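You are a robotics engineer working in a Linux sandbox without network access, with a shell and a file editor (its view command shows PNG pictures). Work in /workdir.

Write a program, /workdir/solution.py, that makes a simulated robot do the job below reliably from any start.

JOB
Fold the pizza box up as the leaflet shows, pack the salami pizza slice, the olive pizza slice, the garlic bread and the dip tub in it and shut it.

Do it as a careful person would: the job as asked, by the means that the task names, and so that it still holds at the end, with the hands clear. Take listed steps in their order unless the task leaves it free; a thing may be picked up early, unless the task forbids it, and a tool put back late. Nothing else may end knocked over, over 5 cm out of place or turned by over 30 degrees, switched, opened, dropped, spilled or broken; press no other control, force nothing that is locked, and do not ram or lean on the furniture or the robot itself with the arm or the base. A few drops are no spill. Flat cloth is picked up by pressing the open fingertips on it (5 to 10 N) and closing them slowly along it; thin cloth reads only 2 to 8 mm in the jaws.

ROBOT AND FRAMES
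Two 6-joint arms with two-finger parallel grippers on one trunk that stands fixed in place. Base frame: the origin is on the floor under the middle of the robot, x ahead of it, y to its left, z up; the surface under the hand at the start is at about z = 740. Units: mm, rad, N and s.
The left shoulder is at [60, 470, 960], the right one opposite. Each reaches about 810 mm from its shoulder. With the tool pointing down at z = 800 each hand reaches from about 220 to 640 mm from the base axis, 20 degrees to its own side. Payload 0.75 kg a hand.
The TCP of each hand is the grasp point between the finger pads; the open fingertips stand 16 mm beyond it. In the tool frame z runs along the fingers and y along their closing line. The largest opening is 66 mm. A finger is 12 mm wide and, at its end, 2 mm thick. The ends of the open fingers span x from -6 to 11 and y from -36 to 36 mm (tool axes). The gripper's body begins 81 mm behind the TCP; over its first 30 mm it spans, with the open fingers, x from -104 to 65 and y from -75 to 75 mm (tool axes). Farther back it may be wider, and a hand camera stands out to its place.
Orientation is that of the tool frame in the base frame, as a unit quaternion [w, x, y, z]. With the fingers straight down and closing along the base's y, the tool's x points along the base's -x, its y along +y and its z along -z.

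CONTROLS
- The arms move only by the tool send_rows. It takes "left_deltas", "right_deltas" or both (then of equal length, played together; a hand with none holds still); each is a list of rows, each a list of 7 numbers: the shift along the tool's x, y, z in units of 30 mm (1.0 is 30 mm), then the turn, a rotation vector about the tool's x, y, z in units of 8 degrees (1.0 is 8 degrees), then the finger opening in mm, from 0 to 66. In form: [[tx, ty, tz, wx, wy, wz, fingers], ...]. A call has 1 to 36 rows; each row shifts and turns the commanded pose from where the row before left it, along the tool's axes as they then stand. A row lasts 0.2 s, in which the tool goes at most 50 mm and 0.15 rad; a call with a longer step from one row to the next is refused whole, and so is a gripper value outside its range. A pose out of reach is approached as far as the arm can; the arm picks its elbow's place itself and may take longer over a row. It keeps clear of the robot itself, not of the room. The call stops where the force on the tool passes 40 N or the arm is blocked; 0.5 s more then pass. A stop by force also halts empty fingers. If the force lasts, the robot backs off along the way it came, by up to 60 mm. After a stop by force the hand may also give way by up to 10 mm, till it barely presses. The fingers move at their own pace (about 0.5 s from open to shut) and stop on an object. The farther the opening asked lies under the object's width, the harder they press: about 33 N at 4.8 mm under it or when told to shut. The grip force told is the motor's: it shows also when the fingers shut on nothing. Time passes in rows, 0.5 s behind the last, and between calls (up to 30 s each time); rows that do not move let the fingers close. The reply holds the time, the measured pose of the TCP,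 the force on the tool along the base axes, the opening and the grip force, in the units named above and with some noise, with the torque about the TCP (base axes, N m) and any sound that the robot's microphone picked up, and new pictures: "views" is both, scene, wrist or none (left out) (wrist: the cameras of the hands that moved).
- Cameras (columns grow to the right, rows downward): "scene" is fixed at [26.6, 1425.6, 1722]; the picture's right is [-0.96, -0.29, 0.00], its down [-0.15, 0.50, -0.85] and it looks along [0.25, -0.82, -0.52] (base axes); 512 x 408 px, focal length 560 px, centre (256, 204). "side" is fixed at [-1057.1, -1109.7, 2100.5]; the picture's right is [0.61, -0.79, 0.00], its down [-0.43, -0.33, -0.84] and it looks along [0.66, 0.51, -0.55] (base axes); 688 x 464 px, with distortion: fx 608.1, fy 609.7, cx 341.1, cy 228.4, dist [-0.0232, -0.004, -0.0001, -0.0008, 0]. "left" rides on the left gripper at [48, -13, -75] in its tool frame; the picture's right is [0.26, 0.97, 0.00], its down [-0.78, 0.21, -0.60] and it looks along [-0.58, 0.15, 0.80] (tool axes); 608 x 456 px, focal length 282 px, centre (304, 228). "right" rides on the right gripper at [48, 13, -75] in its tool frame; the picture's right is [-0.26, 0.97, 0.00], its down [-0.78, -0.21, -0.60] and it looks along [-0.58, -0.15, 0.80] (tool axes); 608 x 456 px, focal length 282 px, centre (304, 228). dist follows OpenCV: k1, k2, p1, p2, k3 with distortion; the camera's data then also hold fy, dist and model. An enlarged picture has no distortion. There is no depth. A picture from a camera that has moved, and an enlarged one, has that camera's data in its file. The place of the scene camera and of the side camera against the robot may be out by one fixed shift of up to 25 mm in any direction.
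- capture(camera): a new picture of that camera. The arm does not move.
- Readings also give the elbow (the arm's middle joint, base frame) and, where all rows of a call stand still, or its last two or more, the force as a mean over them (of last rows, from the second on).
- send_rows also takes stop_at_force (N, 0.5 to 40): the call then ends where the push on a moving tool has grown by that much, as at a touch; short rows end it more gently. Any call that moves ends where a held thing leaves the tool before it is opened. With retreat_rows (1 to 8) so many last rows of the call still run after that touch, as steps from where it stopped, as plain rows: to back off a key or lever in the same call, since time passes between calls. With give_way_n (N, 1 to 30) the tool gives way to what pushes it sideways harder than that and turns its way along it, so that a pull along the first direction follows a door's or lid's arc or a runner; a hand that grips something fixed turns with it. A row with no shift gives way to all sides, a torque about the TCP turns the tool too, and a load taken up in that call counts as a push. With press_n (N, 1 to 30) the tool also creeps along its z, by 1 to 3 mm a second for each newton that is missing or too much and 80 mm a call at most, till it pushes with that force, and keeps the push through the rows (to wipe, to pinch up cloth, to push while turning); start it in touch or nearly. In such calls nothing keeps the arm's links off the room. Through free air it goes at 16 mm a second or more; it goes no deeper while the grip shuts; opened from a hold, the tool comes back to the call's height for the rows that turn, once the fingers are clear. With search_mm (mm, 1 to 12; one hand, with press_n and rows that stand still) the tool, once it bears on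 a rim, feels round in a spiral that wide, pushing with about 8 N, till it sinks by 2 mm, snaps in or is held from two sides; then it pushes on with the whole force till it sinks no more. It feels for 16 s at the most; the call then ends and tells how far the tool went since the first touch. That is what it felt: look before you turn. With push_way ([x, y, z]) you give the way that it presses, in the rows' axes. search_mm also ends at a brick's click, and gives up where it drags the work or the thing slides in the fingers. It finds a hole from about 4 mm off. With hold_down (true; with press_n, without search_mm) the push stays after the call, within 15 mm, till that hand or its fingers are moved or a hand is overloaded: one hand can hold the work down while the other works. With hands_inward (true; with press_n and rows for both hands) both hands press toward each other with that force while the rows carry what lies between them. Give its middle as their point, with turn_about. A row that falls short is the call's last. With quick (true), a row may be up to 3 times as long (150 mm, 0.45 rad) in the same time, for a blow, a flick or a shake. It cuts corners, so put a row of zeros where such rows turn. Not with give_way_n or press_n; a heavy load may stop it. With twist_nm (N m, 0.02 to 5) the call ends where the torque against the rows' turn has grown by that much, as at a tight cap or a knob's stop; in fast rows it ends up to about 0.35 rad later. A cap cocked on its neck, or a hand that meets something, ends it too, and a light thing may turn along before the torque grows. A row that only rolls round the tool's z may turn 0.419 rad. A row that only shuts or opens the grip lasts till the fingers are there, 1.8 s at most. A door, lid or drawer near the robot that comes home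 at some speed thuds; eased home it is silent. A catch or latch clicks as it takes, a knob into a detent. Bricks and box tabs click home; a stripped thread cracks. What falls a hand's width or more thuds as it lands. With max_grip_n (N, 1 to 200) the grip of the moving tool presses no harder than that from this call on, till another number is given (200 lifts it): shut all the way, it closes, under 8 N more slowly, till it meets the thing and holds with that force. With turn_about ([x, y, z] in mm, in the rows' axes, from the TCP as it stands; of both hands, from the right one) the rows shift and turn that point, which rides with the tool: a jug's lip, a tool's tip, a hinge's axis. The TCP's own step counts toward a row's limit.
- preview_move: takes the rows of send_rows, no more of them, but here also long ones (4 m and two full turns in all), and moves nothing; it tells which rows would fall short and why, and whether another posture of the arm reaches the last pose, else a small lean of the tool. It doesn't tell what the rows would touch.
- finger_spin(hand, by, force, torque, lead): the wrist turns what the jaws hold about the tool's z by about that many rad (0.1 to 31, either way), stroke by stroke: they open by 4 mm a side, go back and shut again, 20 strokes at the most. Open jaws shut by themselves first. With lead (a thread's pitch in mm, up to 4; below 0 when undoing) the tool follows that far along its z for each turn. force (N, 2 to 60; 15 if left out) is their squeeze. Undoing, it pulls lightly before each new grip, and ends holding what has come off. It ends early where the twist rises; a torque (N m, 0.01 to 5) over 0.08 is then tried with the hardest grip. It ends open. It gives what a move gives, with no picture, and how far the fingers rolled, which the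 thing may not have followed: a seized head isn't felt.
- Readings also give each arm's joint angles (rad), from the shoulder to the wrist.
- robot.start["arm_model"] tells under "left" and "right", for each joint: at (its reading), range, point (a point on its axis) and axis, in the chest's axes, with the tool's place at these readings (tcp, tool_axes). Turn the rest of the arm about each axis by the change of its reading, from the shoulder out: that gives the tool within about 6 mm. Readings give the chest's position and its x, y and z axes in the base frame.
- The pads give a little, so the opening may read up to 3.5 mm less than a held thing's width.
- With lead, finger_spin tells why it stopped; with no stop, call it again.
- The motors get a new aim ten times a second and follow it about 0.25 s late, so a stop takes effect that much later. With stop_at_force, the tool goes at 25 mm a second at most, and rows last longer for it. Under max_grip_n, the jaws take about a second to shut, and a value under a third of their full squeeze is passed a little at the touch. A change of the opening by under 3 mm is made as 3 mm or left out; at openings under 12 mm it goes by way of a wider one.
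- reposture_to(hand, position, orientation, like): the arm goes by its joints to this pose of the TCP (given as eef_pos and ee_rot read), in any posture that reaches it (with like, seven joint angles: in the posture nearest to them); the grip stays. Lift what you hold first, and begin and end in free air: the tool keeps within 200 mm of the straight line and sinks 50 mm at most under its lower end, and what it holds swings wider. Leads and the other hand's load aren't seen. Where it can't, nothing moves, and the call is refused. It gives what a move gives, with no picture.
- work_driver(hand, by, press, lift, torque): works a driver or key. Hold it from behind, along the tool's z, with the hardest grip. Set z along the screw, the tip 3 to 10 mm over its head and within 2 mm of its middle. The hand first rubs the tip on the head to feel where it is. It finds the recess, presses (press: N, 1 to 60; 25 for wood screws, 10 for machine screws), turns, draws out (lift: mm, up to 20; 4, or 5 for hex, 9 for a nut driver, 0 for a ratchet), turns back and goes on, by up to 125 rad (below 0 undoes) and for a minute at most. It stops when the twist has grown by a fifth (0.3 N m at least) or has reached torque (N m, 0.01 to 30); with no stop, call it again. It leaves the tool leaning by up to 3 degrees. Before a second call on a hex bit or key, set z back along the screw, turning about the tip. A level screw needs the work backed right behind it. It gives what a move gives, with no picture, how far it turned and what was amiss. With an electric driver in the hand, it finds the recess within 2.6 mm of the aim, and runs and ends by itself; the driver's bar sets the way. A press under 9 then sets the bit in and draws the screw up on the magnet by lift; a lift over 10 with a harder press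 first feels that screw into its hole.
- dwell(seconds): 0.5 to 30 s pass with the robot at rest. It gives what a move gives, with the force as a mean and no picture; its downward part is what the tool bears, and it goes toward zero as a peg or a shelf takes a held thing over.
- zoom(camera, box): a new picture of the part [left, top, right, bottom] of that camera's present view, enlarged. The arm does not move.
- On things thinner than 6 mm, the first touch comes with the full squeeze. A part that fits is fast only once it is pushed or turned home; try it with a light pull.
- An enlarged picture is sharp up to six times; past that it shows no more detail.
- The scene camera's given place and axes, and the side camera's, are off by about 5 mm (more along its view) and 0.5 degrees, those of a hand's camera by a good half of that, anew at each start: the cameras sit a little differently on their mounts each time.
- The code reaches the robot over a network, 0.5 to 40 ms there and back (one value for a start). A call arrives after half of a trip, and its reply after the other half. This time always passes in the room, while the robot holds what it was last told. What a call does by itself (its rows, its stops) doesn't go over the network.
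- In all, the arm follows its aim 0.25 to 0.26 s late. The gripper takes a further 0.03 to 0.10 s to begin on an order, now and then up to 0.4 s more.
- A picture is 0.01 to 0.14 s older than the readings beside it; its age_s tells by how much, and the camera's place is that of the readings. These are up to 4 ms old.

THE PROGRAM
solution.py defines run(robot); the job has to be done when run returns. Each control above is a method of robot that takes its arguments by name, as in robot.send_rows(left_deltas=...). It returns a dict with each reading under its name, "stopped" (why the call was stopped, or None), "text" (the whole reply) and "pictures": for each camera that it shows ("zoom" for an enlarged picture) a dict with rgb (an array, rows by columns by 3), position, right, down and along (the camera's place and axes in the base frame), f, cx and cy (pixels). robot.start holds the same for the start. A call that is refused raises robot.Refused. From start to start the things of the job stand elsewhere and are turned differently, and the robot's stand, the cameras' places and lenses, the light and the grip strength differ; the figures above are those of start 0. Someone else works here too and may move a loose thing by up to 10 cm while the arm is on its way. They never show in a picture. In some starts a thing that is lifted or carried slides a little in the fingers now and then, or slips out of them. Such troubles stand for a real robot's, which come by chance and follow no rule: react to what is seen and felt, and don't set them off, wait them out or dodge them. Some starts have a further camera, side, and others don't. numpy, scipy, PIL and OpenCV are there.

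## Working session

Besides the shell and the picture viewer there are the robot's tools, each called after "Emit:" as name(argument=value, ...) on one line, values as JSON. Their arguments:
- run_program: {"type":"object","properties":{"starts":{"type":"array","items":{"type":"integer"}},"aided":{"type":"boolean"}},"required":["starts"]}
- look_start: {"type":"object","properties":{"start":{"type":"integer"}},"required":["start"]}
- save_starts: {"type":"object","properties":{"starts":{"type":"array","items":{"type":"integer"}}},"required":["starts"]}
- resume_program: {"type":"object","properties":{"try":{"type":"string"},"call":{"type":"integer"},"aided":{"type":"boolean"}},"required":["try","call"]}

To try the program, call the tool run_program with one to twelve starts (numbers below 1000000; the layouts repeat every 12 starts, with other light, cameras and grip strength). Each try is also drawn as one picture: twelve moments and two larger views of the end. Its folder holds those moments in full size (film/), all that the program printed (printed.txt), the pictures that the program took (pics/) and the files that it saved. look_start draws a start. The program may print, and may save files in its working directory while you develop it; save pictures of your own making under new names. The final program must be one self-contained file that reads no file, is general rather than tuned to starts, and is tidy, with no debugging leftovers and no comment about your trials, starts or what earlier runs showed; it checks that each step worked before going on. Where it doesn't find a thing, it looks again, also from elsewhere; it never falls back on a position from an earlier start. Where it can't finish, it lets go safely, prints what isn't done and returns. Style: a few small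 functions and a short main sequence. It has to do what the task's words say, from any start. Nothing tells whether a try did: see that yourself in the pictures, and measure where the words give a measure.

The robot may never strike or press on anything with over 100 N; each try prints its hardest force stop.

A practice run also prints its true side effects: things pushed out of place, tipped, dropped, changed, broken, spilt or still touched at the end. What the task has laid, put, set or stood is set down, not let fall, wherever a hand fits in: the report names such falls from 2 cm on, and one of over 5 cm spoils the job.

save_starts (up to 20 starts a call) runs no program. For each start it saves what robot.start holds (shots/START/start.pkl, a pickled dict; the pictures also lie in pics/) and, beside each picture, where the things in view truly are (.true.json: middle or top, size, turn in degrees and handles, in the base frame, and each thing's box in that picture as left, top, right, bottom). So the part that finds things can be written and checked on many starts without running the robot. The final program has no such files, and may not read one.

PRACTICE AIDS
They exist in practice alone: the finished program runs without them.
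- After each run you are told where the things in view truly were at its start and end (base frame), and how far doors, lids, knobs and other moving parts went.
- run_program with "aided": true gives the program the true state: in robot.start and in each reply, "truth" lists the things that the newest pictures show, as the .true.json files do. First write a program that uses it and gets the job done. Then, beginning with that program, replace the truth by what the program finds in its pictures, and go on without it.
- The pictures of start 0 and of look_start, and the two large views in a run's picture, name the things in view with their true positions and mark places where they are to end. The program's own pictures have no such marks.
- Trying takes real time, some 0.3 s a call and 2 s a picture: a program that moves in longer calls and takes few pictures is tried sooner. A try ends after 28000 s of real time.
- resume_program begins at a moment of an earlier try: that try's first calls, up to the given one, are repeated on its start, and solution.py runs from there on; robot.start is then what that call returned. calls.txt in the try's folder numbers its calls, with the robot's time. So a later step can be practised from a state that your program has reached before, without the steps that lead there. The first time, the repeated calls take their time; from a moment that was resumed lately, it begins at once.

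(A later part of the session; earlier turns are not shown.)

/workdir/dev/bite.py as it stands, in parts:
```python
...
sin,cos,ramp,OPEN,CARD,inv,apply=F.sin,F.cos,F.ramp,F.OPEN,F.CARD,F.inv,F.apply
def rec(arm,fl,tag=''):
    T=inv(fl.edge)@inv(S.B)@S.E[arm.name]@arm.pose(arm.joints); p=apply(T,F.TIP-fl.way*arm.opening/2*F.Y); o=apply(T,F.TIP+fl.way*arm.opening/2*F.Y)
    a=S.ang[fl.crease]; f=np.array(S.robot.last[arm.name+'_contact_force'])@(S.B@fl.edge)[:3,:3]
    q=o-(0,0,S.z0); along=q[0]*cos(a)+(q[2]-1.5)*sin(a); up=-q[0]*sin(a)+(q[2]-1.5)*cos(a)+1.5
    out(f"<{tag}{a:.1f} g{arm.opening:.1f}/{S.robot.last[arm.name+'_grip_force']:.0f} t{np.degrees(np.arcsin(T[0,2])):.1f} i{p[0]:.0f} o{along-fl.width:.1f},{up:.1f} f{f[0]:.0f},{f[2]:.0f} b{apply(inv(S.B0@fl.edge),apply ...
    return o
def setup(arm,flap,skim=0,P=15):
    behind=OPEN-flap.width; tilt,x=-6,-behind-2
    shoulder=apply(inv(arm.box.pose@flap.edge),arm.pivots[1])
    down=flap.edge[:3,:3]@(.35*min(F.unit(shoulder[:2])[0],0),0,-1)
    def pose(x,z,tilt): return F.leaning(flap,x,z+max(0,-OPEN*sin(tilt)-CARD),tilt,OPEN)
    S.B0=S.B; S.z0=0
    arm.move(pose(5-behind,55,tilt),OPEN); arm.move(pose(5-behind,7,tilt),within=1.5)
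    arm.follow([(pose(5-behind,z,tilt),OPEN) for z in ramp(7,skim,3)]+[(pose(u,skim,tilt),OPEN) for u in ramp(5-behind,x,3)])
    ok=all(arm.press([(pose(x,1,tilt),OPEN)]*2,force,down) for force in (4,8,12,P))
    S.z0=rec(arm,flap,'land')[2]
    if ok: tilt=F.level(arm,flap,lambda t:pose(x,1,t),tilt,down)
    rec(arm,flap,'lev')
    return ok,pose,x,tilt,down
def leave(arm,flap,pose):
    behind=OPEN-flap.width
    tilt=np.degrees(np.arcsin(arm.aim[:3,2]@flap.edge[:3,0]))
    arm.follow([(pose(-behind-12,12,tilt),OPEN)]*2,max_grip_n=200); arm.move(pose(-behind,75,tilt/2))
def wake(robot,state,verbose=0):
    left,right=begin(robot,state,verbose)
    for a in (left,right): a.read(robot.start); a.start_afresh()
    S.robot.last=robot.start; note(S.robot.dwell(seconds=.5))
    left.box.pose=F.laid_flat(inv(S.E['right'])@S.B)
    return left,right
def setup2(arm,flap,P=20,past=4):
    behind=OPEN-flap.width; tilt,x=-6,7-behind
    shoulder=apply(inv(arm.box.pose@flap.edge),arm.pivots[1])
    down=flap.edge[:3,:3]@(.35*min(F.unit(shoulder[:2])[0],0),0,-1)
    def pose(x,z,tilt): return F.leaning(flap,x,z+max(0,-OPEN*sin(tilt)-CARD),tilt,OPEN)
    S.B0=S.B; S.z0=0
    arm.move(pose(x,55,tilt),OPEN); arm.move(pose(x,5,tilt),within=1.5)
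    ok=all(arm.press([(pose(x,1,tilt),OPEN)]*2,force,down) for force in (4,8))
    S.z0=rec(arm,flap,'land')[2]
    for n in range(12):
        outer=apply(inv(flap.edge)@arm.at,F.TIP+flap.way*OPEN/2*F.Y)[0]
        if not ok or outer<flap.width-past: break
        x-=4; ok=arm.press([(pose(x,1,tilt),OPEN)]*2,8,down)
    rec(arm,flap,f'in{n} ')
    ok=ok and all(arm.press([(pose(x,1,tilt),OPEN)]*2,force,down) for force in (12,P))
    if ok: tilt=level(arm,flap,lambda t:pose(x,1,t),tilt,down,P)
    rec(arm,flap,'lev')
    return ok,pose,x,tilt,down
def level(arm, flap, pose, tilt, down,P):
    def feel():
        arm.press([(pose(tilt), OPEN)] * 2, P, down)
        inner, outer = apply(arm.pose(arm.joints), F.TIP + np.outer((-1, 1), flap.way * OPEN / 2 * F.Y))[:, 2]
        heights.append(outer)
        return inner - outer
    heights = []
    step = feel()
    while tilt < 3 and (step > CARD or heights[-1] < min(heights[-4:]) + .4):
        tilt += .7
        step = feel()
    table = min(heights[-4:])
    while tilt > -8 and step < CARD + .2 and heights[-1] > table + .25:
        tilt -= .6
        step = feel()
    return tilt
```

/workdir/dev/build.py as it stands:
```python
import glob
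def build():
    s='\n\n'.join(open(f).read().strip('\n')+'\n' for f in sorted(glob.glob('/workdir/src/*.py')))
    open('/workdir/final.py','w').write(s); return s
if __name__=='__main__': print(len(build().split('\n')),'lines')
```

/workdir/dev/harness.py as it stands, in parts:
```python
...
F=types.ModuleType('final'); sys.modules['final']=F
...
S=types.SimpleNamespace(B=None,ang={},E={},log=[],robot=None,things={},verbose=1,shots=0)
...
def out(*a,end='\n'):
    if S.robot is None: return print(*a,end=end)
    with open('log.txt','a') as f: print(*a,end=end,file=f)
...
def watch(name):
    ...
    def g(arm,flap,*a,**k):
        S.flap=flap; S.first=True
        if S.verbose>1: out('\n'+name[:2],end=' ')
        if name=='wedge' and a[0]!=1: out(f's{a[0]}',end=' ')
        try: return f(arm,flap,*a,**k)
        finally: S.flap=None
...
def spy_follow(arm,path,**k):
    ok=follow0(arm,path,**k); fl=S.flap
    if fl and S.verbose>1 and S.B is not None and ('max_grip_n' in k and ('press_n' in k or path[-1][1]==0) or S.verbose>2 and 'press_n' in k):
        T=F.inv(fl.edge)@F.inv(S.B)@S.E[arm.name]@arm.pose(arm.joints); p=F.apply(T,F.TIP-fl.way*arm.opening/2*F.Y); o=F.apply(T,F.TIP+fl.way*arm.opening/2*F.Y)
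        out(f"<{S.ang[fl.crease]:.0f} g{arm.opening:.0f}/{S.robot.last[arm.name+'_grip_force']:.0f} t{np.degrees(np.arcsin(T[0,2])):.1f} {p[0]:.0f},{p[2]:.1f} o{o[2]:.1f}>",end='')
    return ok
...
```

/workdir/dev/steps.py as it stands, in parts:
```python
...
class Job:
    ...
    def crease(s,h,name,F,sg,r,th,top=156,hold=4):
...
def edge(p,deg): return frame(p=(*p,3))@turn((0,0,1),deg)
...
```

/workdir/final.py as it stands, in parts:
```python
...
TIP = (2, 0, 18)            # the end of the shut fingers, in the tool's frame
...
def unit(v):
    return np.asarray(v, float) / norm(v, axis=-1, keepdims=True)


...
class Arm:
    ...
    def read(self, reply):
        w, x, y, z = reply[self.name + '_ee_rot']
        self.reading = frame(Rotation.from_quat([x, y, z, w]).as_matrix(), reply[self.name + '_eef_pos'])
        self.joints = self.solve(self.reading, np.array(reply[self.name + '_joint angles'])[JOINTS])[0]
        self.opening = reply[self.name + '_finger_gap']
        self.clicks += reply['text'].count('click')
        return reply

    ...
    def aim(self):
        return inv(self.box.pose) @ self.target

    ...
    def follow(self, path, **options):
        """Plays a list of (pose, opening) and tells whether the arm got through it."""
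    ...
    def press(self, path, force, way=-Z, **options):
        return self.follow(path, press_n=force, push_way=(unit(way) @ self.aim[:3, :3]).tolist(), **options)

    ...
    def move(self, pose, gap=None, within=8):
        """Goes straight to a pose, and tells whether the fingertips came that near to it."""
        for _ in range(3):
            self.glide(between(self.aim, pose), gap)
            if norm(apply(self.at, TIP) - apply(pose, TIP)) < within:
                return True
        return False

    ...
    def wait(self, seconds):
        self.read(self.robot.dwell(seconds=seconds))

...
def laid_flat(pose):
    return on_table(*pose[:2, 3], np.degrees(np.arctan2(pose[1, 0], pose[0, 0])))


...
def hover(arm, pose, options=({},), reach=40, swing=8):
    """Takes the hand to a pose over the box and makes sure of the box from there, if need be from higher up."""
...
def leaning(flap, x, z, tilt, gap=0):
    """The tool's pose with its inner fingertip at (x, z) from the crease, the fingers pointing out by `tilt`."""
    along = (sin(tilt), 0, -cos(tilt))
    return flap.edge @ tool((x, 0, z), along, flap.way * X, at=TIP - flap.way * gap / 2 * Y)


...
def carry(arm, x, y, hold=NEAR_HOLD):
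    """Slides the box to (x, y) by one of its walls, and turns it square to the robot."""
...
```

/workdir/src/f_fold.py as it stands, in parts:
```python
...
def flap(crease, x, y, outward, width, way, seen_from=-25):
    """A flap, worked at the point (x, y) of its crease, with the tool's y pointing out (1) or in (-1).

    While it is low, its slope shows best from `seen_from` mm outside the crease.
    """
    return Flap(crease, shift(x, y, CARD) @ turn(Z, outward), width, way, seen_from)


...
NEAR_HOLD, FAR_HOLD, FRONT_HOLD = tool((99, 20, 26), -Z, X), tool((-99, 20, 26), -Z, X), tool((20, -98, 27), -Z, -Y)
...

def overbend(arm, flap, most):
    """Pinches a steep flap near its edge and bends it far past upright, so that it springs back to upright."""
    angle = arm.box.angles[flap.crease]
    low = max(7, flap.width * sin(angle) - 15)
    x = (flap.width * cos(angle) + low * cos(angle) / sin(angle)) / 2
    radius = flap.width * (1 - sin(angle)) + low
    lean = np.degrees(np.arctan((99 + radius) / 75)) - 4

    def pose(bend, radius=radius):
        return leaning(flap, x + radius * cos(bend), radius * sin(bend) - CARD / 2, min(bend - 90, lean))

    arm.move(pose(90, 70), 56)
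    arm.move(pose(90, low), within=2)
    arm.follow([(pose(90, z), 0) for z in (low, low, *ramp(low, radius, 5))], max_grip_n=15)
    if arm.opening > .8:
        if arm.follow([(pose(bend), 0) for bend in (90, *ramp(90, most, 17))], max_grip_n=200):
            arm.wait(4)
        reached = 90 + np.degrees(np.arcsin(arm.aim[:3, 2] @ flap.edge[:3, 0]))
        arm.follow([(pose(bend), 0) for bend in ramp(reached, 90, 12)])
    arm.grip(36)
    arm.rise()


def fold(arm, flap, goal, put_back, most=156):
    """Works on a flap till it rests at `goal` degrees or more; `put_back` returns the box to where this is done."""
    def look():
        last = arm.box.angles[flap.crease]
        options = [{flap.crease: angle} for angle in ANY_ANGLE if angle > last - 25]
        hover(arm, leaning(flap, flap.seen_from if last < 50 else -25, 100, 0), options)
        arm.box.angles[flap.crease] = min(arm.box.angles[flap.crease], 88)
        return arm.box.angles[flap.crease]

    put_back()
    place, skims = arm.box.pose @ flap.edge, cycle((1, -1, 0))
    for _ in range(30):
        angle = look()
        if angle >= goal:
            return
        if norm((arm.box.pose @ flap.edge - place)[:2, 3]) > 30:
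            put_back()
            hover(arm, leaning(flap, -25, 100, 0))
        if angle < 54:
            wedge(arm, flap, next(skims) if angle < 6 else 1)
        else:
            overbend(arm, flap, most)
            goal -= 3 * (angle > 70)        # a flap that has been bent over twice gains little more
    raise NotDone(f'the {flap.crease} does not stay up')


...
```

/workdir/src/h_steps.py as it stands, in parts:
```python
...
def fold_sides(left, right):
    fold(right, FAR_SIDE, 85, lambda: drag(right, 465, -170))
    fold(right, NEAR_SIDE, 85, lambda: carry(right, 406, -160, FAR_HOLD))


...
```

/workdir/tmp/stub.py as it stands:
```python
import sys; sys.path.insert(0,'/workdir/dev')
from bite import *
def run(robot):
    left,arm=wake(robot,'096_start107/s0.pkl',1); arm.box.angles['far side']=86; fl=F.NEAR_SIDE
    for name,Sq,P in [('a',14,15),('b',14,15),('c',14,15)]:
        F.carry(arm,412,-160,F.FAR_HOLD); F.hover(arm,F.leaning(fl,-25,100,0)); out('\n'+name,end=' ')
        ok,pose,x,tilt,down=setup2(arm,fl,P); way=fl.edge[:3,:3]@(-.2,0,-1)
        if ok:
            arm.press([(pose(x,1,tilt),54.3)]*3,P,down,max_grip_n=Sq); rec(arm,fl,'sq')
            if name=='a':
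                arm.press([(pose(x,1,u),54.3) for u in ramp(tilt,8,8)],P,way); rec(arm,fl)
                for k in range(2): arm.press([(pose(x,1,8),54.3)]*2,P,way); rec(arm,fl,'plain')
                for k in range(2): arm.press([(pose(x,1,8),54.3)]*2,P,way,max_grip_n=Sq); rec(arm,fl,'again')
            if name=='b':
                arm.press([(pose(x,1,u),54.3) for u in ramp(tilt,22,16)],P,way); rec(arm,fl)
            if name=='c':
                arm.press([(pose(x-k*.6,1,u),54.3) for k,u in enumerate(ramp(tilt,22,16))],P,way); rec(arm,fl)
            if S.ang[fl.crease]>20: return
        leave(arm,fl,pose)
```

Emit:
resume_program(try="096_start107", call=228, aided=true)

```text
start 107: the program ran to its end; ended at 476 s after 88 calls; force stops 0; side effects: none; picture: runs/101_start107/film.png
truly, at the start (base frame, mm): pizza box middle [463.0, -104.0, 741.0], turned 176.0 degrees; salami pizza slice middle [687.0, 292.0, 762.0], turned -165.0 degrees; pizza box inside top [463.0, -106.0, 743.0], turned 176.0 degrees; olive pizza slice middle [599.0, 254.0, 762.0], turned 10.0 degrees; garlic bread middle [508.0, 243.0, 761.0], turned 108.0 degrees; dip tub middle [431.0, 227.0, 763.0], turned 102.0 degrees; pizza box right side middle [342.0, -97.0, 741.0], turned to 0.0 degrees (shut 90.0, open 0.0); pizza board middle [569.0, 257.0, 746.0], turned 102.0 degrees; pizza box right front ear middle [350.0, 30.0, 741.0], turned to -0.0 degrees (shut 90.0, open 0.0); pizza box right back ear middle [335.0, -222.0, 741.0], turned to 0.0 degrees (shut 90.0, open 0.0); pizza box front wall middle [470.0, 21.0, 741.0], turned to -0.0 degrees (shut 90.0, open 0.0); pizza box wall top middle [472.0, 49.0, 741.0], turned to 0.0 degrees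 (shut 90.0, open 0.0); pizza box inner wall middle [474.0, 75.0, 741.0], turned to 0.0 degrees (shut 90.0, open 0.0); pizza box back wall middle [455.0, -230.0, 741.0], turned to -0.0 degrees (shut 90.0, open 0.0); pizza box right lid wing middle [336.0, -346.0, 741.0], turned to 0.0 degrees (shut 90.0, open 0.0); pizza box left side middle [583.0, -112.0, 741.0], turned to 0.0 degrees (shut 90.0, open 0.0)
truly, at the end (base frame, mm): pizza box middle [456.0, -168.0, 741.0], turned 175.0 degrees; salami pizza slice middle [687.0, 292.0, 762.0], turned -165.0 degrees; pizza box inside top [456.0, -170.0, 743.0], turned 175.0 degrees; olive pizza slice middle [599.0, 254.0, 762.0], turned 10.0 degrees; garlic bread middle [508.0, 243.0, 761.0], turned 108.0 degrees; dip tub middle [431.0, 227.0, 763.0], turned 102.0 degrees; pizza box right side middle [336.0, -157.0, 742.0], turned to 0.1 degrees (shut 90.0, open 0.0); pizza box right back ear middle [325.0, -281.0, 742.0], turned to 0.5 degrees (shut 90.0, open 0.0); pizza box right front ear middle [348.0, -30.0, 742.0], turned to 0.4 degrees (shut 90.0, open 0.0); pizza box front wall middle [468.0, -43.0, 742.0], turned to 0.2 degrees (shut 90.0, open 0.0); pizza box back wall middle [445.0, -293.0, 742.0], turned to 0.0 degrees (shut 90.0, open 0.0); pizza box wall top middle [470.0, -15.0, 742.0], turned to -0.0 degrees (shut 90.0, open 0.0); pizza box left side middle [554.0, -177.0, 766.0], turned to 85.1 degrees (shut 90.0, open 0.0); pizza box inner wall middle [473.0, 11.0, 742.0], turned to -0.0 degrees (shut 90.0, open 0.0); pizza box left back ear middle [546.0, -302.0, 765.0], turned to -7.3 degrees (shut 90.0, open 0.0); pizza box left front ear middle [569.0, -51.0, 765.0], turned to -7.0 degrees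 (shut 90.0, open 0.0)
truly, parts that move: pizza box right side turns from 90 (shut) to 0 (open) degrees: 0 at the start, 0 to 13.4 on the way, 0.1 at the end; pizza box right front ear turns from 90 (shut) to 0 (open) degrees: -0 at the start, -0 to 0.5 on the way, 0.4 at the end; pizza box right back ear turns from 90 (shut) to 0 (open) degrees: 0 at the start, 0 to 0.5 on the way, 0.5 at the end; pizza box front wall turns from 90 (shut) to 0 (open) degrees: -0 at the start, -0 to 0.5 on the way, 0.2 at the end; pizza box wall top turns from 90 (shut) to 0 (open) degrees: 0 at the start, 0 to 0 on the way, -0 at the end; pizza box inner wall turns from 90 (shut) to 0 (open) degrees: 0 at the start, 0 to 0 on the way, -0 at the end; pizza box back wall turns from 90 (shut) to 0 (open) degrees: -0 at the start, -0 to 0.2 on the way, 0 at the end; pizza box right lid wing turns from 90 (shut) to 0 (open) degrees: 0 at the start, 0 to 0.1 on the way, 0.1 at the end
```

```bash
cd /workdir; cp solution.py tmp/stub.py; cp final.py solution.py; sed 's/></>\n    </g' runs/101_start107/log.txt
```

```text
a <land0.2 g66.0/0 t-5.8 i-10 o6.9,-4.1 f1,16 b0.0>
    <in5 -0.0 g66.0/0 t-5.4 i-18 o-0.4,0.3 f13,14 b-5.8>
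    <lev0.0 g65.8/0 t-2.2 i-18 o-0.5,0.1 f5,18 b-12.6>
    <sq0.0 g65.1/12 t-2.3 i-17 o-0.6,0.0 f5,15 b-13.0>
    <13.4 g64.3/13 t7.5 i-17 o-0.5,0.1 f12,20 b-13.0>
    <plain13.4 g64.3/12 t7.5 i-17 o-0.5,0.1 f12,19 b-13.0>
    <plain13.4 g64.3/12 t7.6 i-17 o-0.5,0.2 f11,19 b-13.0>
    <again13.4 g64.3/12 t7.6 i-17 o-0.3,0.1 f10,20 b-13.2>
    <again13.4 g64.3/12 t7.6 i-17 o-0.4,0.2 f10,19 b-13.2>
b <land0.0 g66.0/0 t-6.1 i-11 o6.1,-3.7 f1,15 b0.0>
    <in5 -0.0 g66.0/0 t-5.6 i-17 o-0.0,0.1 f13,13 b-6.7>
    <lev0.0 g66.0/0 t-2.3 i-18 o-0.1,-0.3 f9,20 b-10.7>
    <sq0.1 g62.1/13 t-2.3 i-15 o-0.9,-0.3 f9,16 b-12.3>
    <0.0 g52.8/0 t21.2 i-14 o-12.6,22.2 f10,20 b-12.4>
c <land0.1 g65.8/0 t-6.9 i-17 o0.0,1.6 f2,4 b0.0>
    <in3 -0.0 g66.0/0 t-6.8 i-18 o-0.4,-5.3 f11,10 b-6.8>
    <lev0.0 g65.8/0 t-2.1 i-18 o-0.7,-5.4 f11,19 b-11.2>
    <sq0.0 g65.2/12 t-2.1 i-18 o-0.7,-5.4 f7,18 b-11.8>
    <0.0 g53.7/0 t20.6 i-17 o-14.6,16.5 f15,21 b-13.9>
```

```bash
cd /workdir; python3 - <<'E'
p='dev/bite.py'; s=open(p).read()
i=s.index('def setup2')
s=s[:i]+s[i:].replace("def setup2(arm,flap,P=20,past=4):","def setup2(arm,flap,P=20,past=4,OPEN=66):").replace("down,P)\n    rec(arm,flap,'lev')","down,P,OPEN)\n    rec(arm,flap,'lev')").replace("def level(arm, flap, pose, tilt, down,P):","def level(arm, flap, pose, tilt, down,P,OPEN=66):")
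open(p,'w').write(s)
E
cat > solution.py <<'E'
import sys; sys.path.insert(0,'/workdir/dev')
from bite import *
def run(robot):
    left,arm=wake(robot,'096_start107/s0.pkl',1); arm.box.angles['far side']=86; fl=F.NEAR_SIDE
    for name,Sq,P,G,push in [('a',25,15,66,0),('b',14,15,59,0),('c',9,20,66,0),('d',14,20,66,0),('e',14,20,66,8),('f',20,20,66,8),('g',14,20,59,8)]:
        F.carry(arm,412,-160,F.FAR_HOLD); F.hover(arm,F.leaning(fl,-25,100,0)); out('\n'+name,end=' ')
        ok,pose,x,tilt,down=setup2(arm,fl,P,4,G); way=fl.edge[:3,:3]@(-.2,0,-1)
        if ok:
            arm.press([(pose(x,1,tilt),54.3)]*3,P,down,max_grip_n=Sq); rec(arm,fl,'sq')
            for t in (7,8,9,10,11,12,16,22):
                if not arm.press([(pose(x-push,1,u),54.3) for u in ramp(tilt,t,2+6*(t==7))],P,way): out('STOP',end=''); break
                tilt=t; rec(arm,fl)
                if S.ang[fl.crease]<t: break
            else: return
        leave(arm,fl,pose)
E
```

```text
(no output)
```

Emit:
resume_program(try="096_start107", call=228, aided=true)

```text
start 107: the program ran to its end; ended at 442 s after 67 calls; force stops 0; side effects: pizza box is still touched; pizza box right side is still touched; picture: runs/102_start107/film.png
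truly, at the start (base frame, mm): pizza box middle [463.0, -104.0, 741.0], turned 176.0 degrees; salami pizza slice middle [687.0, 292.0, 762.0], turned -165.0 degrees; pizza box inside top [463.0, -106.0, 743.0], turned 176.0 degrees; olive pizza slice middle [599.0, 254.0, 762.0], turned 10.0 degrees; garlic bread middle [508.0, 243.0, 761.0], turned 108.0 degrees; dip tub middle [431.0, 227.0, 763.0], turned 102.0 degrees; pizza box right side middle [342.0, -97.0, 741.0], turned to 0.0 degrees (shut 90.0, open 0.0); pizza board middle [569.0, 257.0, 746.0], turned 102.0 degrees; pizza box right front ear middle [350.0, 30.0, 741.0], turned to -0.0 degrees (shut 90.0, open 0.0); pizza box right back ear middle [335.0, -222.0, 741.0], turned to 0.0 degrees (shut 90.0, open 0.0); pizza box front wall middle [470.0, 21.0, 741.0], turned to -0.0 degrees (shut 90.0, open 0.0); pizza box wall top middle [472.0, 49.0, 741.0], turned to 0.0 degrees (shut 90.0, open 0.0); pizza box inner wall middle [474.0, 75.0, 741.0], turned to 0.0 degrees (shut 90.0, open 0.0); pizza box back wall middle [455.0, -230.0, 741.0], turned to -0.0 degrees (shut 90.0, open 0.0); pizza box right lid wing middle [336.0, -346.0, 741.0], turned to 0.0 degrees (shut 90.0, open 0.0); pizza box left side middle [583.0, -112.0, 741.0], turned to 0.0 degrees (shut 90.0, open 0.0)
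truly, at the end (base frame, mm): pizza box middle [444.0, -167.0, 741.0], turned 176.0 degrees; salami pizza slice middle [687.0, 292.0, 762.0], turned -165.0 degrees; pizza box inside top [444.0, -169.0, 743.0], turned 176.0 degrees; olive pizza slice middle [599.0, 254.0, 762.0], turned 10.0 degrees; garlic bread middle [508.0, 243.0, 761.0], turned 108.0 degrees; dip tub middle [431.0, 227.0, 763.0], turned 102.0 degrees; pizza box right side middle [327.0, -158.0, 754.0], turned to 31.9 degrees (shut 90.0, open 0.0); pizza box right front ear middle [337.0, -31.0, 754.0], turned to 0.7 degrees (shut 90.0, open 0.0); pizza box right back ear middle [318.0, -283.0, 754.0], turned to 0.3 degrees (shut 90.0, open 0.0); pizza box front wall middle [453.0, -41.0, 742.0], turned to 0.3 degrees (shut 90.0, open 0.0); pizza box back wall middle [435.0, -292.0, 741.0], turned to 0.1 degrees (shut 90.0, open 0.0); pizza box wall top middle [455.0, -14.0, 742.0], turned to -0.0 degrees (shut 90.0, open 0.0); pizza box left side middle [542.0, -174.0, 766.0], turned to 85.2 degrees (shut 90.0, open 0.0); pizza box inner wall middle [457.0, 13.0, 742.0], turned to -0.0 degrees (shut 90.0, open 0.0); pizza box left front ear middle [555.0, -48.0, 765.0], turned to -7.0 degrees (shut 90.0, open 0.0); pizza box left back ear middle [536.0, -299.0, 765.0], turned to -7.3 degrees (shut 90.0, open 0.0)
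truly, parts that move: pizza box right side turns from 90 (shut) to 0 (open) degrees: 0 at the start, 0 to 31.9 on the way, 31.9 at the end; pizza box right front ear turns from 90 (shut) to 0 (open) degrees: -0 at the start, -0 to 0.8 on the way, 0.7 at the end; pizza box right back ear turns from 90 (shut) to 0 (open) degrees: 0 at the start, 0 to 0.4 on the way, 0.3 at the end; pizza box front wall turns from 90 (shut) to 0 (open) degrees: -0 at the start, -0 to 0.9 on the way, 0.3 at the end; pizza box wall top turns from 90 (shut) to 0 (open) degrees: 0 at the start, 0 to 0 on the way, -0 at the end; pizza box inner wall turns from 90 (shut) to 0 (open) degrees: 0 at the start, 0 to 0 on the way, -0 at the end; pizza box back wall turns from 90 (shut) to 0 (open) degrees: -0 at the start, -0 to 0.1 on the way, 0.1 at the end; pizza box right lid wing turns from 90 (shut) to 0 (open) degrees: 0 at the start, 0 to 0.1 on the way, 0.1 at the end
```

```bash
cd /workdir; cp solution.py tmp/stub.py; cp final.py solution.py; sed 's/></>\n    </g' runs/102_start107/log.txt | grep -v "land\|<in"
```

```text
    <lev0.0 g65.8/0 t-2.2 i-18 o-0.5,-0.2 f7,21 b-10.6>
    <sq0.6 g60.0/20 t-2.4 i-12 o-0.8,-0.6 f6,19 b-14.0>
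    <11.9 g57.6/12 t6.7 i-10 o-0.4,-0.6 f14,21 b-14.7>
    <13.3 g57.4/11 t7.9 i-10 o-0.3,-0.6 f11,17 b-14.9>
    <14.3 g57.4/12 t8.6 i-10 o-0.2,-0.7 f14,20 b-15.1>
    <15.5 g57.4/12 t9.7 i-10 o-0.1,-0.5 f13,18 b-15.0>
    <16.6 g57.3/11 t10.7 i-10 o-0.2,-0.4 f13,18 b-15.0>
    <17.9 g57.1/11 t11.7 i-10 o-0.5,-0.2 f13,18 b-15.0>
    <22.9 g56.9/9 t15.7 i-10 o-0.4,-0.5 f13,18 b-15.0>
    <6.8 g52.9/0 t21.9 i-9 o-6.0,18.5 f10,17 b-15.0>
    <lev6.7 g59.5/2 t-2.6 i-12 o-1.3,-5.6 f2,23 b-12.8>
    <sq7.1 g56.9/8 t-2.7 i-9 o-1.5,-6.0 f4,19 b-13.0>
    <18.4 g56.2/5 t6.8 i-9 o-1.6,-6.0 f13,20 b-13.2>
    <20.0 g56.1/5 t8.1 i-9 o-1.6,-5.7 f12,18 b-13.2>
    <20.9 g55.9/5 t8.9 i-9 o-1.6,-5.8 f13,20 b-13.4>
    <22.5 g55.9/4 t10.1 i-9 o-1.5,-6.0 f13,19 b-13.4>
    <23.3 g55.8/4 t10.8 i-9 o-1.5,-5.9 f13,20 b-13.4>
    <24.8 g55.6/3 t12.1 i-9 o-1.6,-5.7 f13,18 b-13.6>
    <28.3 g55.6/3 t16.0 i-9 o-1.2,-4.7 f14,19 b-13.6>
    <31.9 g55.5/3 t21.9 i-9 o-0.4,-1.7 f12,18 b-13.6>
```

```bash
cd /workdir; cp src/f_fold.py tmp/f_fold_095.py; python3 - <<'E'
p='src/f_fold.py'; s=open(p).read()
i=s.index('def level('); j=s.index('def overbend(')
new='''def fingertips(arm, flap):
    """Where the inner and the outer one of the open fingertips are, from a flap's crease."""
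    tips = TIP + np.outer((-1, 1), flap.way * OPEN / 2 * Y)
    return apply(inv(laid_flat(arm.box.pose) @ flap.edge) @ arm.pose(arm.joints), tips)


def level(arm, flap, press, tilt):
    """Rocks the pressing hand till one fingertip bears on the card and the other on the table; gives that tilt."""
    def feel():
        press(tilt)
        inner, outer = fingertips(arm, flap)[:, 2]
        heights.append(outer)
        return inner - outer

    heights = []
    step = feel()
    while tilt < 3 and (step > CARD or heights[-1] < min(heights[-4:]) + .4):
        tilt += .7
        step = feel()
    table = min(heights[-4:])
    while tilt > -8 and step < CARD + .2 and heights[-1] > table + .25:
        tilt -= .6
        step = feel()
    return tilt


def wedge(arm, flap, force):
    """Raises a low flap: one fingertip pins the card behind the crease with `force`, the other lifts the flap's edge.

    To get hold of an edge that lies flat, the outer fingertip slides up to it on the table and squeezes hard.
    """
    angle = arm.box.angles[flap.crease]
    flat, behind = angle < 12, OPEN - flap.width * cos(angle)
    tilt, x = (-6, 7 - behind) if flat else (0, 5 - behind)
    keep = min(6, OPEN - 9 - flap.width)
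    shoulder = apply(inv(arm.box.pose @ flap.edge), arm.pivots[1])
    down = flap.edge[:3, :3] @ (.35 * min(unit(shoulder[:2])[0], 0), 0, -1)     # a pressing arm tends to stretch

    def pose(x, z, tilt):
        return leaning(flap, x, z + max(0, -OPEN * sin(tilt) - CARD), tilt, OPEN)

    def press(tilt, force=force):
        return arm.press([(pose(x, 1, tilt), OPEN)] * 2, force, down)

    def least_gap(tilt):
        """The opening that keeps the inner fingertip out of the crease."""
        lift = max(0, flap.width * sin(angle) - 6) + keep * sin(max(tilt, 0))
        return np.sqrt(flap.width ** 2 - lift ** 2) + keep * cos(tilt)

    arm.move(pose(x, 55, tilt), OPEN)
    arm.move(pose(x, 7, tilt), within=1.5)
    arm.follow([(pose(x, z, tilt), OPEN) for z in ramp(7, 1, 3)])
    x -= 0 if flat else 3
    bears = press(tilt, 4) and press(tilt, 8)
    while bears and flat and fingertips(arm, flap)[1, 0] > flap.width - 3 and x > -behind - 30:
        x -= 3
        bears = press(tilt, 8)
    bears = bears and press(tilt, 12) and press(tilt)
    if bears and flat:
        tilt = level(arm, flap, press, tilt)
    squeeze, push = (25, 4) if flat else (9, 10)
    if bears and arm.press([(pose(x, 1, tilt), max(least_gap(0), flat * 54))] * 3, force, down, max_grip_n=squeeze):
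        tilts = np.r_[ramp(tilt, 10, 8), ramp(10, 22 if angle < 6 else 30, 8)]
        gaps = [max(least_gap(t), flat * (arm.opening - 3 - (k + 1) // 3 * 3)) for k, t in enumerate(tilts)]
        path = [(pose(x - min(push, 2 * k + 2), 1, t), gaps[k]) for k, t in enumerate(tilts)]
        if all(arm.press(part, force, flap.edge[:3, :3] @ (-.2, 0, -1)) for part in (path[:8], path[8:])):
            arm.wait(3)
            arm.press([(arm.aim, arm.gap)] * 3, 4)
    tilt = np.degrees(np.arcsin(arm.aim[:3, 2] @ flap.edge[:3, 0]))
    arm.follow([(pose(min(x, -behind) - 8, 12, tilt), OPEN)] * 2, max_grip_n=200)
    arm.move(pose(-behind, 75, tilt / 2))


'''
s=s[:i]+new+s[j:]
s=s.replace("place, skims = arm.box.pose @ flap.edge, cycle((1, -1, 0))\n    for _ in range(30):","place, forces = arm.box.pose @ flap.edge, cycle((15, 20))\n    for _ in range(50):")
s=s.replace("wedge(arm, flap, next(skims) if angle < 6 else 1)","wedge(arm, flap, next(forces) if angle < 6 else 15)")
open(p,'w').write(s)
p='src/h_steps.py'; s=open(p).read()
s=s.replace("carry(right, 406, -160, FAR_HOLD)","carry(right, 412, -160, FAR_HOLD)")
open(p,'w').write(s)
p='dev/harness.py'; s=open(p).read()
s=s.replace("if name=='wedge' and a[0]!=1: out(f's{a[0]}',end=' ')","if name=='wedge' and a[0]!=15: out(f'P{a[0]}',end=' ')")
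s=s.replace("('max_grip_n' in k and ('press_n' in k or path[-1][1]==0) or","(('max_grip_n' in k or len(path)==8) and ('press_n' in k or path[-1][1]==0) or")
s=s.replace("""o{o[2]:.1f}>",end='')""","""o{o[2]:.1f} f{F.norm(S.robot.last[arm.name+'_contact_force']):.0f}>",end='')""")
open(p,'w').write(s)
E
grep -n "0 if flat else 3" src/f_fold.py
cat > solution.py <<'E'
import sys; sys.path.insert(0,'/workdir/dev')
from bite import *
def run(robot):
    left,arm=wake(robot,'096_start107/s0.pkl',2); arm.box.angles['far side']=86
    F.fold(arm,F.NEAR_SIDE,40,lambda: F.carry(arm,412,-160,F.FAR_HOLD))
E
```

```text
145:    x -= 0 if flat else 3
```

```bash
cd /workdir; python3 - <<'E'
p='src/f_fold.py'; s=open(p).read()
s=s.replace("""            arm.wait(3)
            arm.press([(arm.aim, arm.gap)] * 3, 4)
    tilt = np.degrees(np.arcsin(arm.aim[:3, 2] @ flap.edge[:3, 0]))
    arm.follow([(pose(min(x, -behind) - 8, 12, tilt), OPEN)] * 2, max_grip_n=200)
    arm.move(pose(-behind, 75, tilt / 2))
""","""            arm.wait(3)
    x, tilt = fingertips(arm, flap)[0, 0], np.degrees(np.arcsin(arm.aim[:3, 2] @ flap.edge[:3, 0]))
    arm.press([(pose(x, 1, tilt), arm.gap)] * 4, 3)
    arm.follow([(pose(x, 12, tilt), OPEN)] * 2, max_grip_n=200)
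    arm.move(pose(x, 75, tilt / 2))
""")
open(p,'w').write(s)
E
```

```text
(no output)
```

Emit:
resume_program(try="096_start107", call=228, aided=true)

```text
start 107: the program ran to its end; ended at 570 s after 155 calls; force stops 0; side effects: none; picture: runs/103_start107/film.png
truly, at the start (base frame, mm): pizza box middle [463.0, -104.0, 741.0], turned 176.0 degrees; salami pizza slice middle [687.0, 292.0, 762.0], turned -165.0 degrees; pizza box inside top [463.0, -106.0, 743.0], turned 176.0 degrees; olive pizza slice middle [599.0, 254.0, 762.0], turned 10.0 degrees; garlic bread middle [508.0, 243.0, 761.0], turned 108.0 degrees; dip tub middle [431.0, 227.0, 763.0], turned 102.0 degrees; pizza box right side middle [342.0, -97.0, 741.0], turned to 0.0 degrees (shut 90.0, open 0.0); pizza board middle [569.0, 257.0, 746.0], turned 102.0 degrees; pizza box right front ear middle [350.0, 30.0, 741.0], turned to -0.0 degrees (shut 90.0, open 0.0); pizza box right back ear middle [335.0, -222.0, 741.0], turned to 0.0 degrees (shut 90.0, open 0.0); pizza box front wall middle [470.0, 21.0, 741.0], turned to -0.0 degrees (shut 90.0, open 0.0); pizza box wall top middle [472.0, 49.0, 741.0], turned to 0.0 degrees (shut 90.0, open 0.0); pizza box inner wall middle [474.0, 75.0, 741.0], turned to 0.0 degrees (shut 90.0, open 0.0); pizza box back wall middle [455.0, -230.0, 741.0], turned to -0.0 degrees (shut 90.0, open 0.0); pizza box right lid wing middle [336.0, -346.0, 741.0], turned to 0.0 degrees (shut 90.0, open 0.0); pizza box left side middle [583.0, -112.0, 741.0], turned to 0.0 degrees (shut 90.0, open 0.0)
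truly, at the end (base frame, mm): pizza box middle [447.0, -164.0, 742.0], turned 178.0 degrees; salami pizza slice middle [687.0, 292.0, 762.0], turned -165.0 degrees; pizza box inside top [447.0, -166.0, 743.0], turned 178.0 degrees; olive pizza slice middle [599.0, 254.0, 762.0], turned 10.0 degrees; garlic bread middle [508.0, 243.0, 761.0], turned 108.0 degrees; dip tub middle [431.0, 227.0, 763.0], turned 102.0 degrees; pizza box right side middle [334.0, -159.0, 759.0], turned to 46.6 degrees (shut 90.0, open 0.0); pizza box right front ear middle [340.0, -32.0, 759.0], turned to 0.4 degrees (shut 90.0, open 0.0); pizza box right back ear middle [329.0, -284.0, 759.0], turned to 0.3 degrees (shut 90.0, open 0.0); pizza box front wall middle [453.0, -38.0, 742.0], turned to 0.1 degrees (shut 90.0, open 0.0); pizza box back wall middle [442.0, -290.0, 742.0], turned to -0.0 degrees (shut 90.0, open 0.0); pizza box left side middle [546.0, -168.0, 766.0], turned to 85.2 degrees (shut 90.0, open 0.0); pizza box wall top middle [454.0, -11.0, 742.0], turned to -0.0 degrees (shut 90.0, open 0.0); pizza box inner wall middle [455.0, 16.0, 742.0], turned to -0.0 degrees (shut 90.0, open 0.0); pizza box left front ear middle [555.0, -41.0, 765.0], turned to -6.9 degrees (shut 90.0, open 0.0); pizza box left back ear middle [544.0, -293.0, 765.0], turned to -7.2 degrees (shut 90.0, open 0.0)
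truly, parts that move: pizza box right side turns from 90 (shut) to 0 (open) degrees: 0 at the start, 0 to 83.2 on the way, 46.6 at the end; pizza box right front ear turns from 90 (shut) to 0 (open) degrees: -0 at the start, -0 to 0.6 on the way, 0.4 at the end; pizza box right back ear turns from 90 (shut) to 0 (open) degrees: 0 at the start, 0 to 0.4 on the way, 0.3 at the end; pizza box front wall turns from 90 (shut) to 0 (open) degrees: -0 at the start, -0 to 0.6 on the way, 0.1 at the end; pizza box wall top turns from 90 (shut) to 0 (open) degrees: 0 at the start, 0 to 0 on the way, -0 at the end; pizza box inner wall turns from 90 (shut) to 0 (open) degrees: 0 at the start, 0 to 0 on the way, -0 at the end; pizza box back wall turns from 90 (shut) to 0 (open) degrees: -0 at the start, -0.1 to 0.1 on the way, -0 at the end; pizza box right lid wing turns from 90 (shut) to 0 (open) degrees: 0 at the start, 0 to 0.2 on the way, 0.2 at the end
```

```bash
cd /workdir; cp solution.py tmp/stub.py; cp tmp/final_095.py solution.py; cat runs/103_start107/log.txt
```

```text
[ns=0/0 e-0,-1,0 h111-0] 
we <0 g59/18 t-2.1 -12,-1.2 o-3.4 f24><15 g59/14 t9.4 -11,-1.0 o8.5 f24><0 g53/0 t21.3 -11,-0.3 o18.9 f24>[ns=0/0 e-2,-0,1 h114-1] 
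we P20 <0 g58/11 t-2.6 -10,-1.5 o-4.1 f26><15 g57/8 t9.2 -10,-0.9 o8.2 f33><29 g56/4 t21.2 -9,-0.4 o19.8 f33>[ns=11/12 e-2,-1,2 h148-1] [e-1,1,1 h106-0] [e2,-2,0 h112-13] 
we <14 g57/9 t-2.5 -12,-1.2 o-3.8 f23><29 g56/4 t9.2 -11,-1.1 o7.8 f25><53 g53/0 t29.8 -11,-0.2 o26.1 f25>[ns=26/27 e-1,-1,1 h111-1] [e1,0,1 h102-0] [e2,-1,0 h112-6] 
we <27 g57/8 t-0.5 -16,-1.2 o-1.7 f20><43 g54/7 t9.7 -15,-1.1 o7.9 f25><68 g49/0 t29.7 -15,0.1 o24.5 f27>[ns=37/36 e-0,1,0 h109-5] 
we <49 g50/3 t-0.7 -21,-1.1 o-1.8 f24><62 g48/0 t9.8 -20,-1.2 o7.0 f25><83 g44/0 t30.0 -20,-0.2 o22.1 f24>[ns=47/47 e-0,0,1 h114-0] 
```

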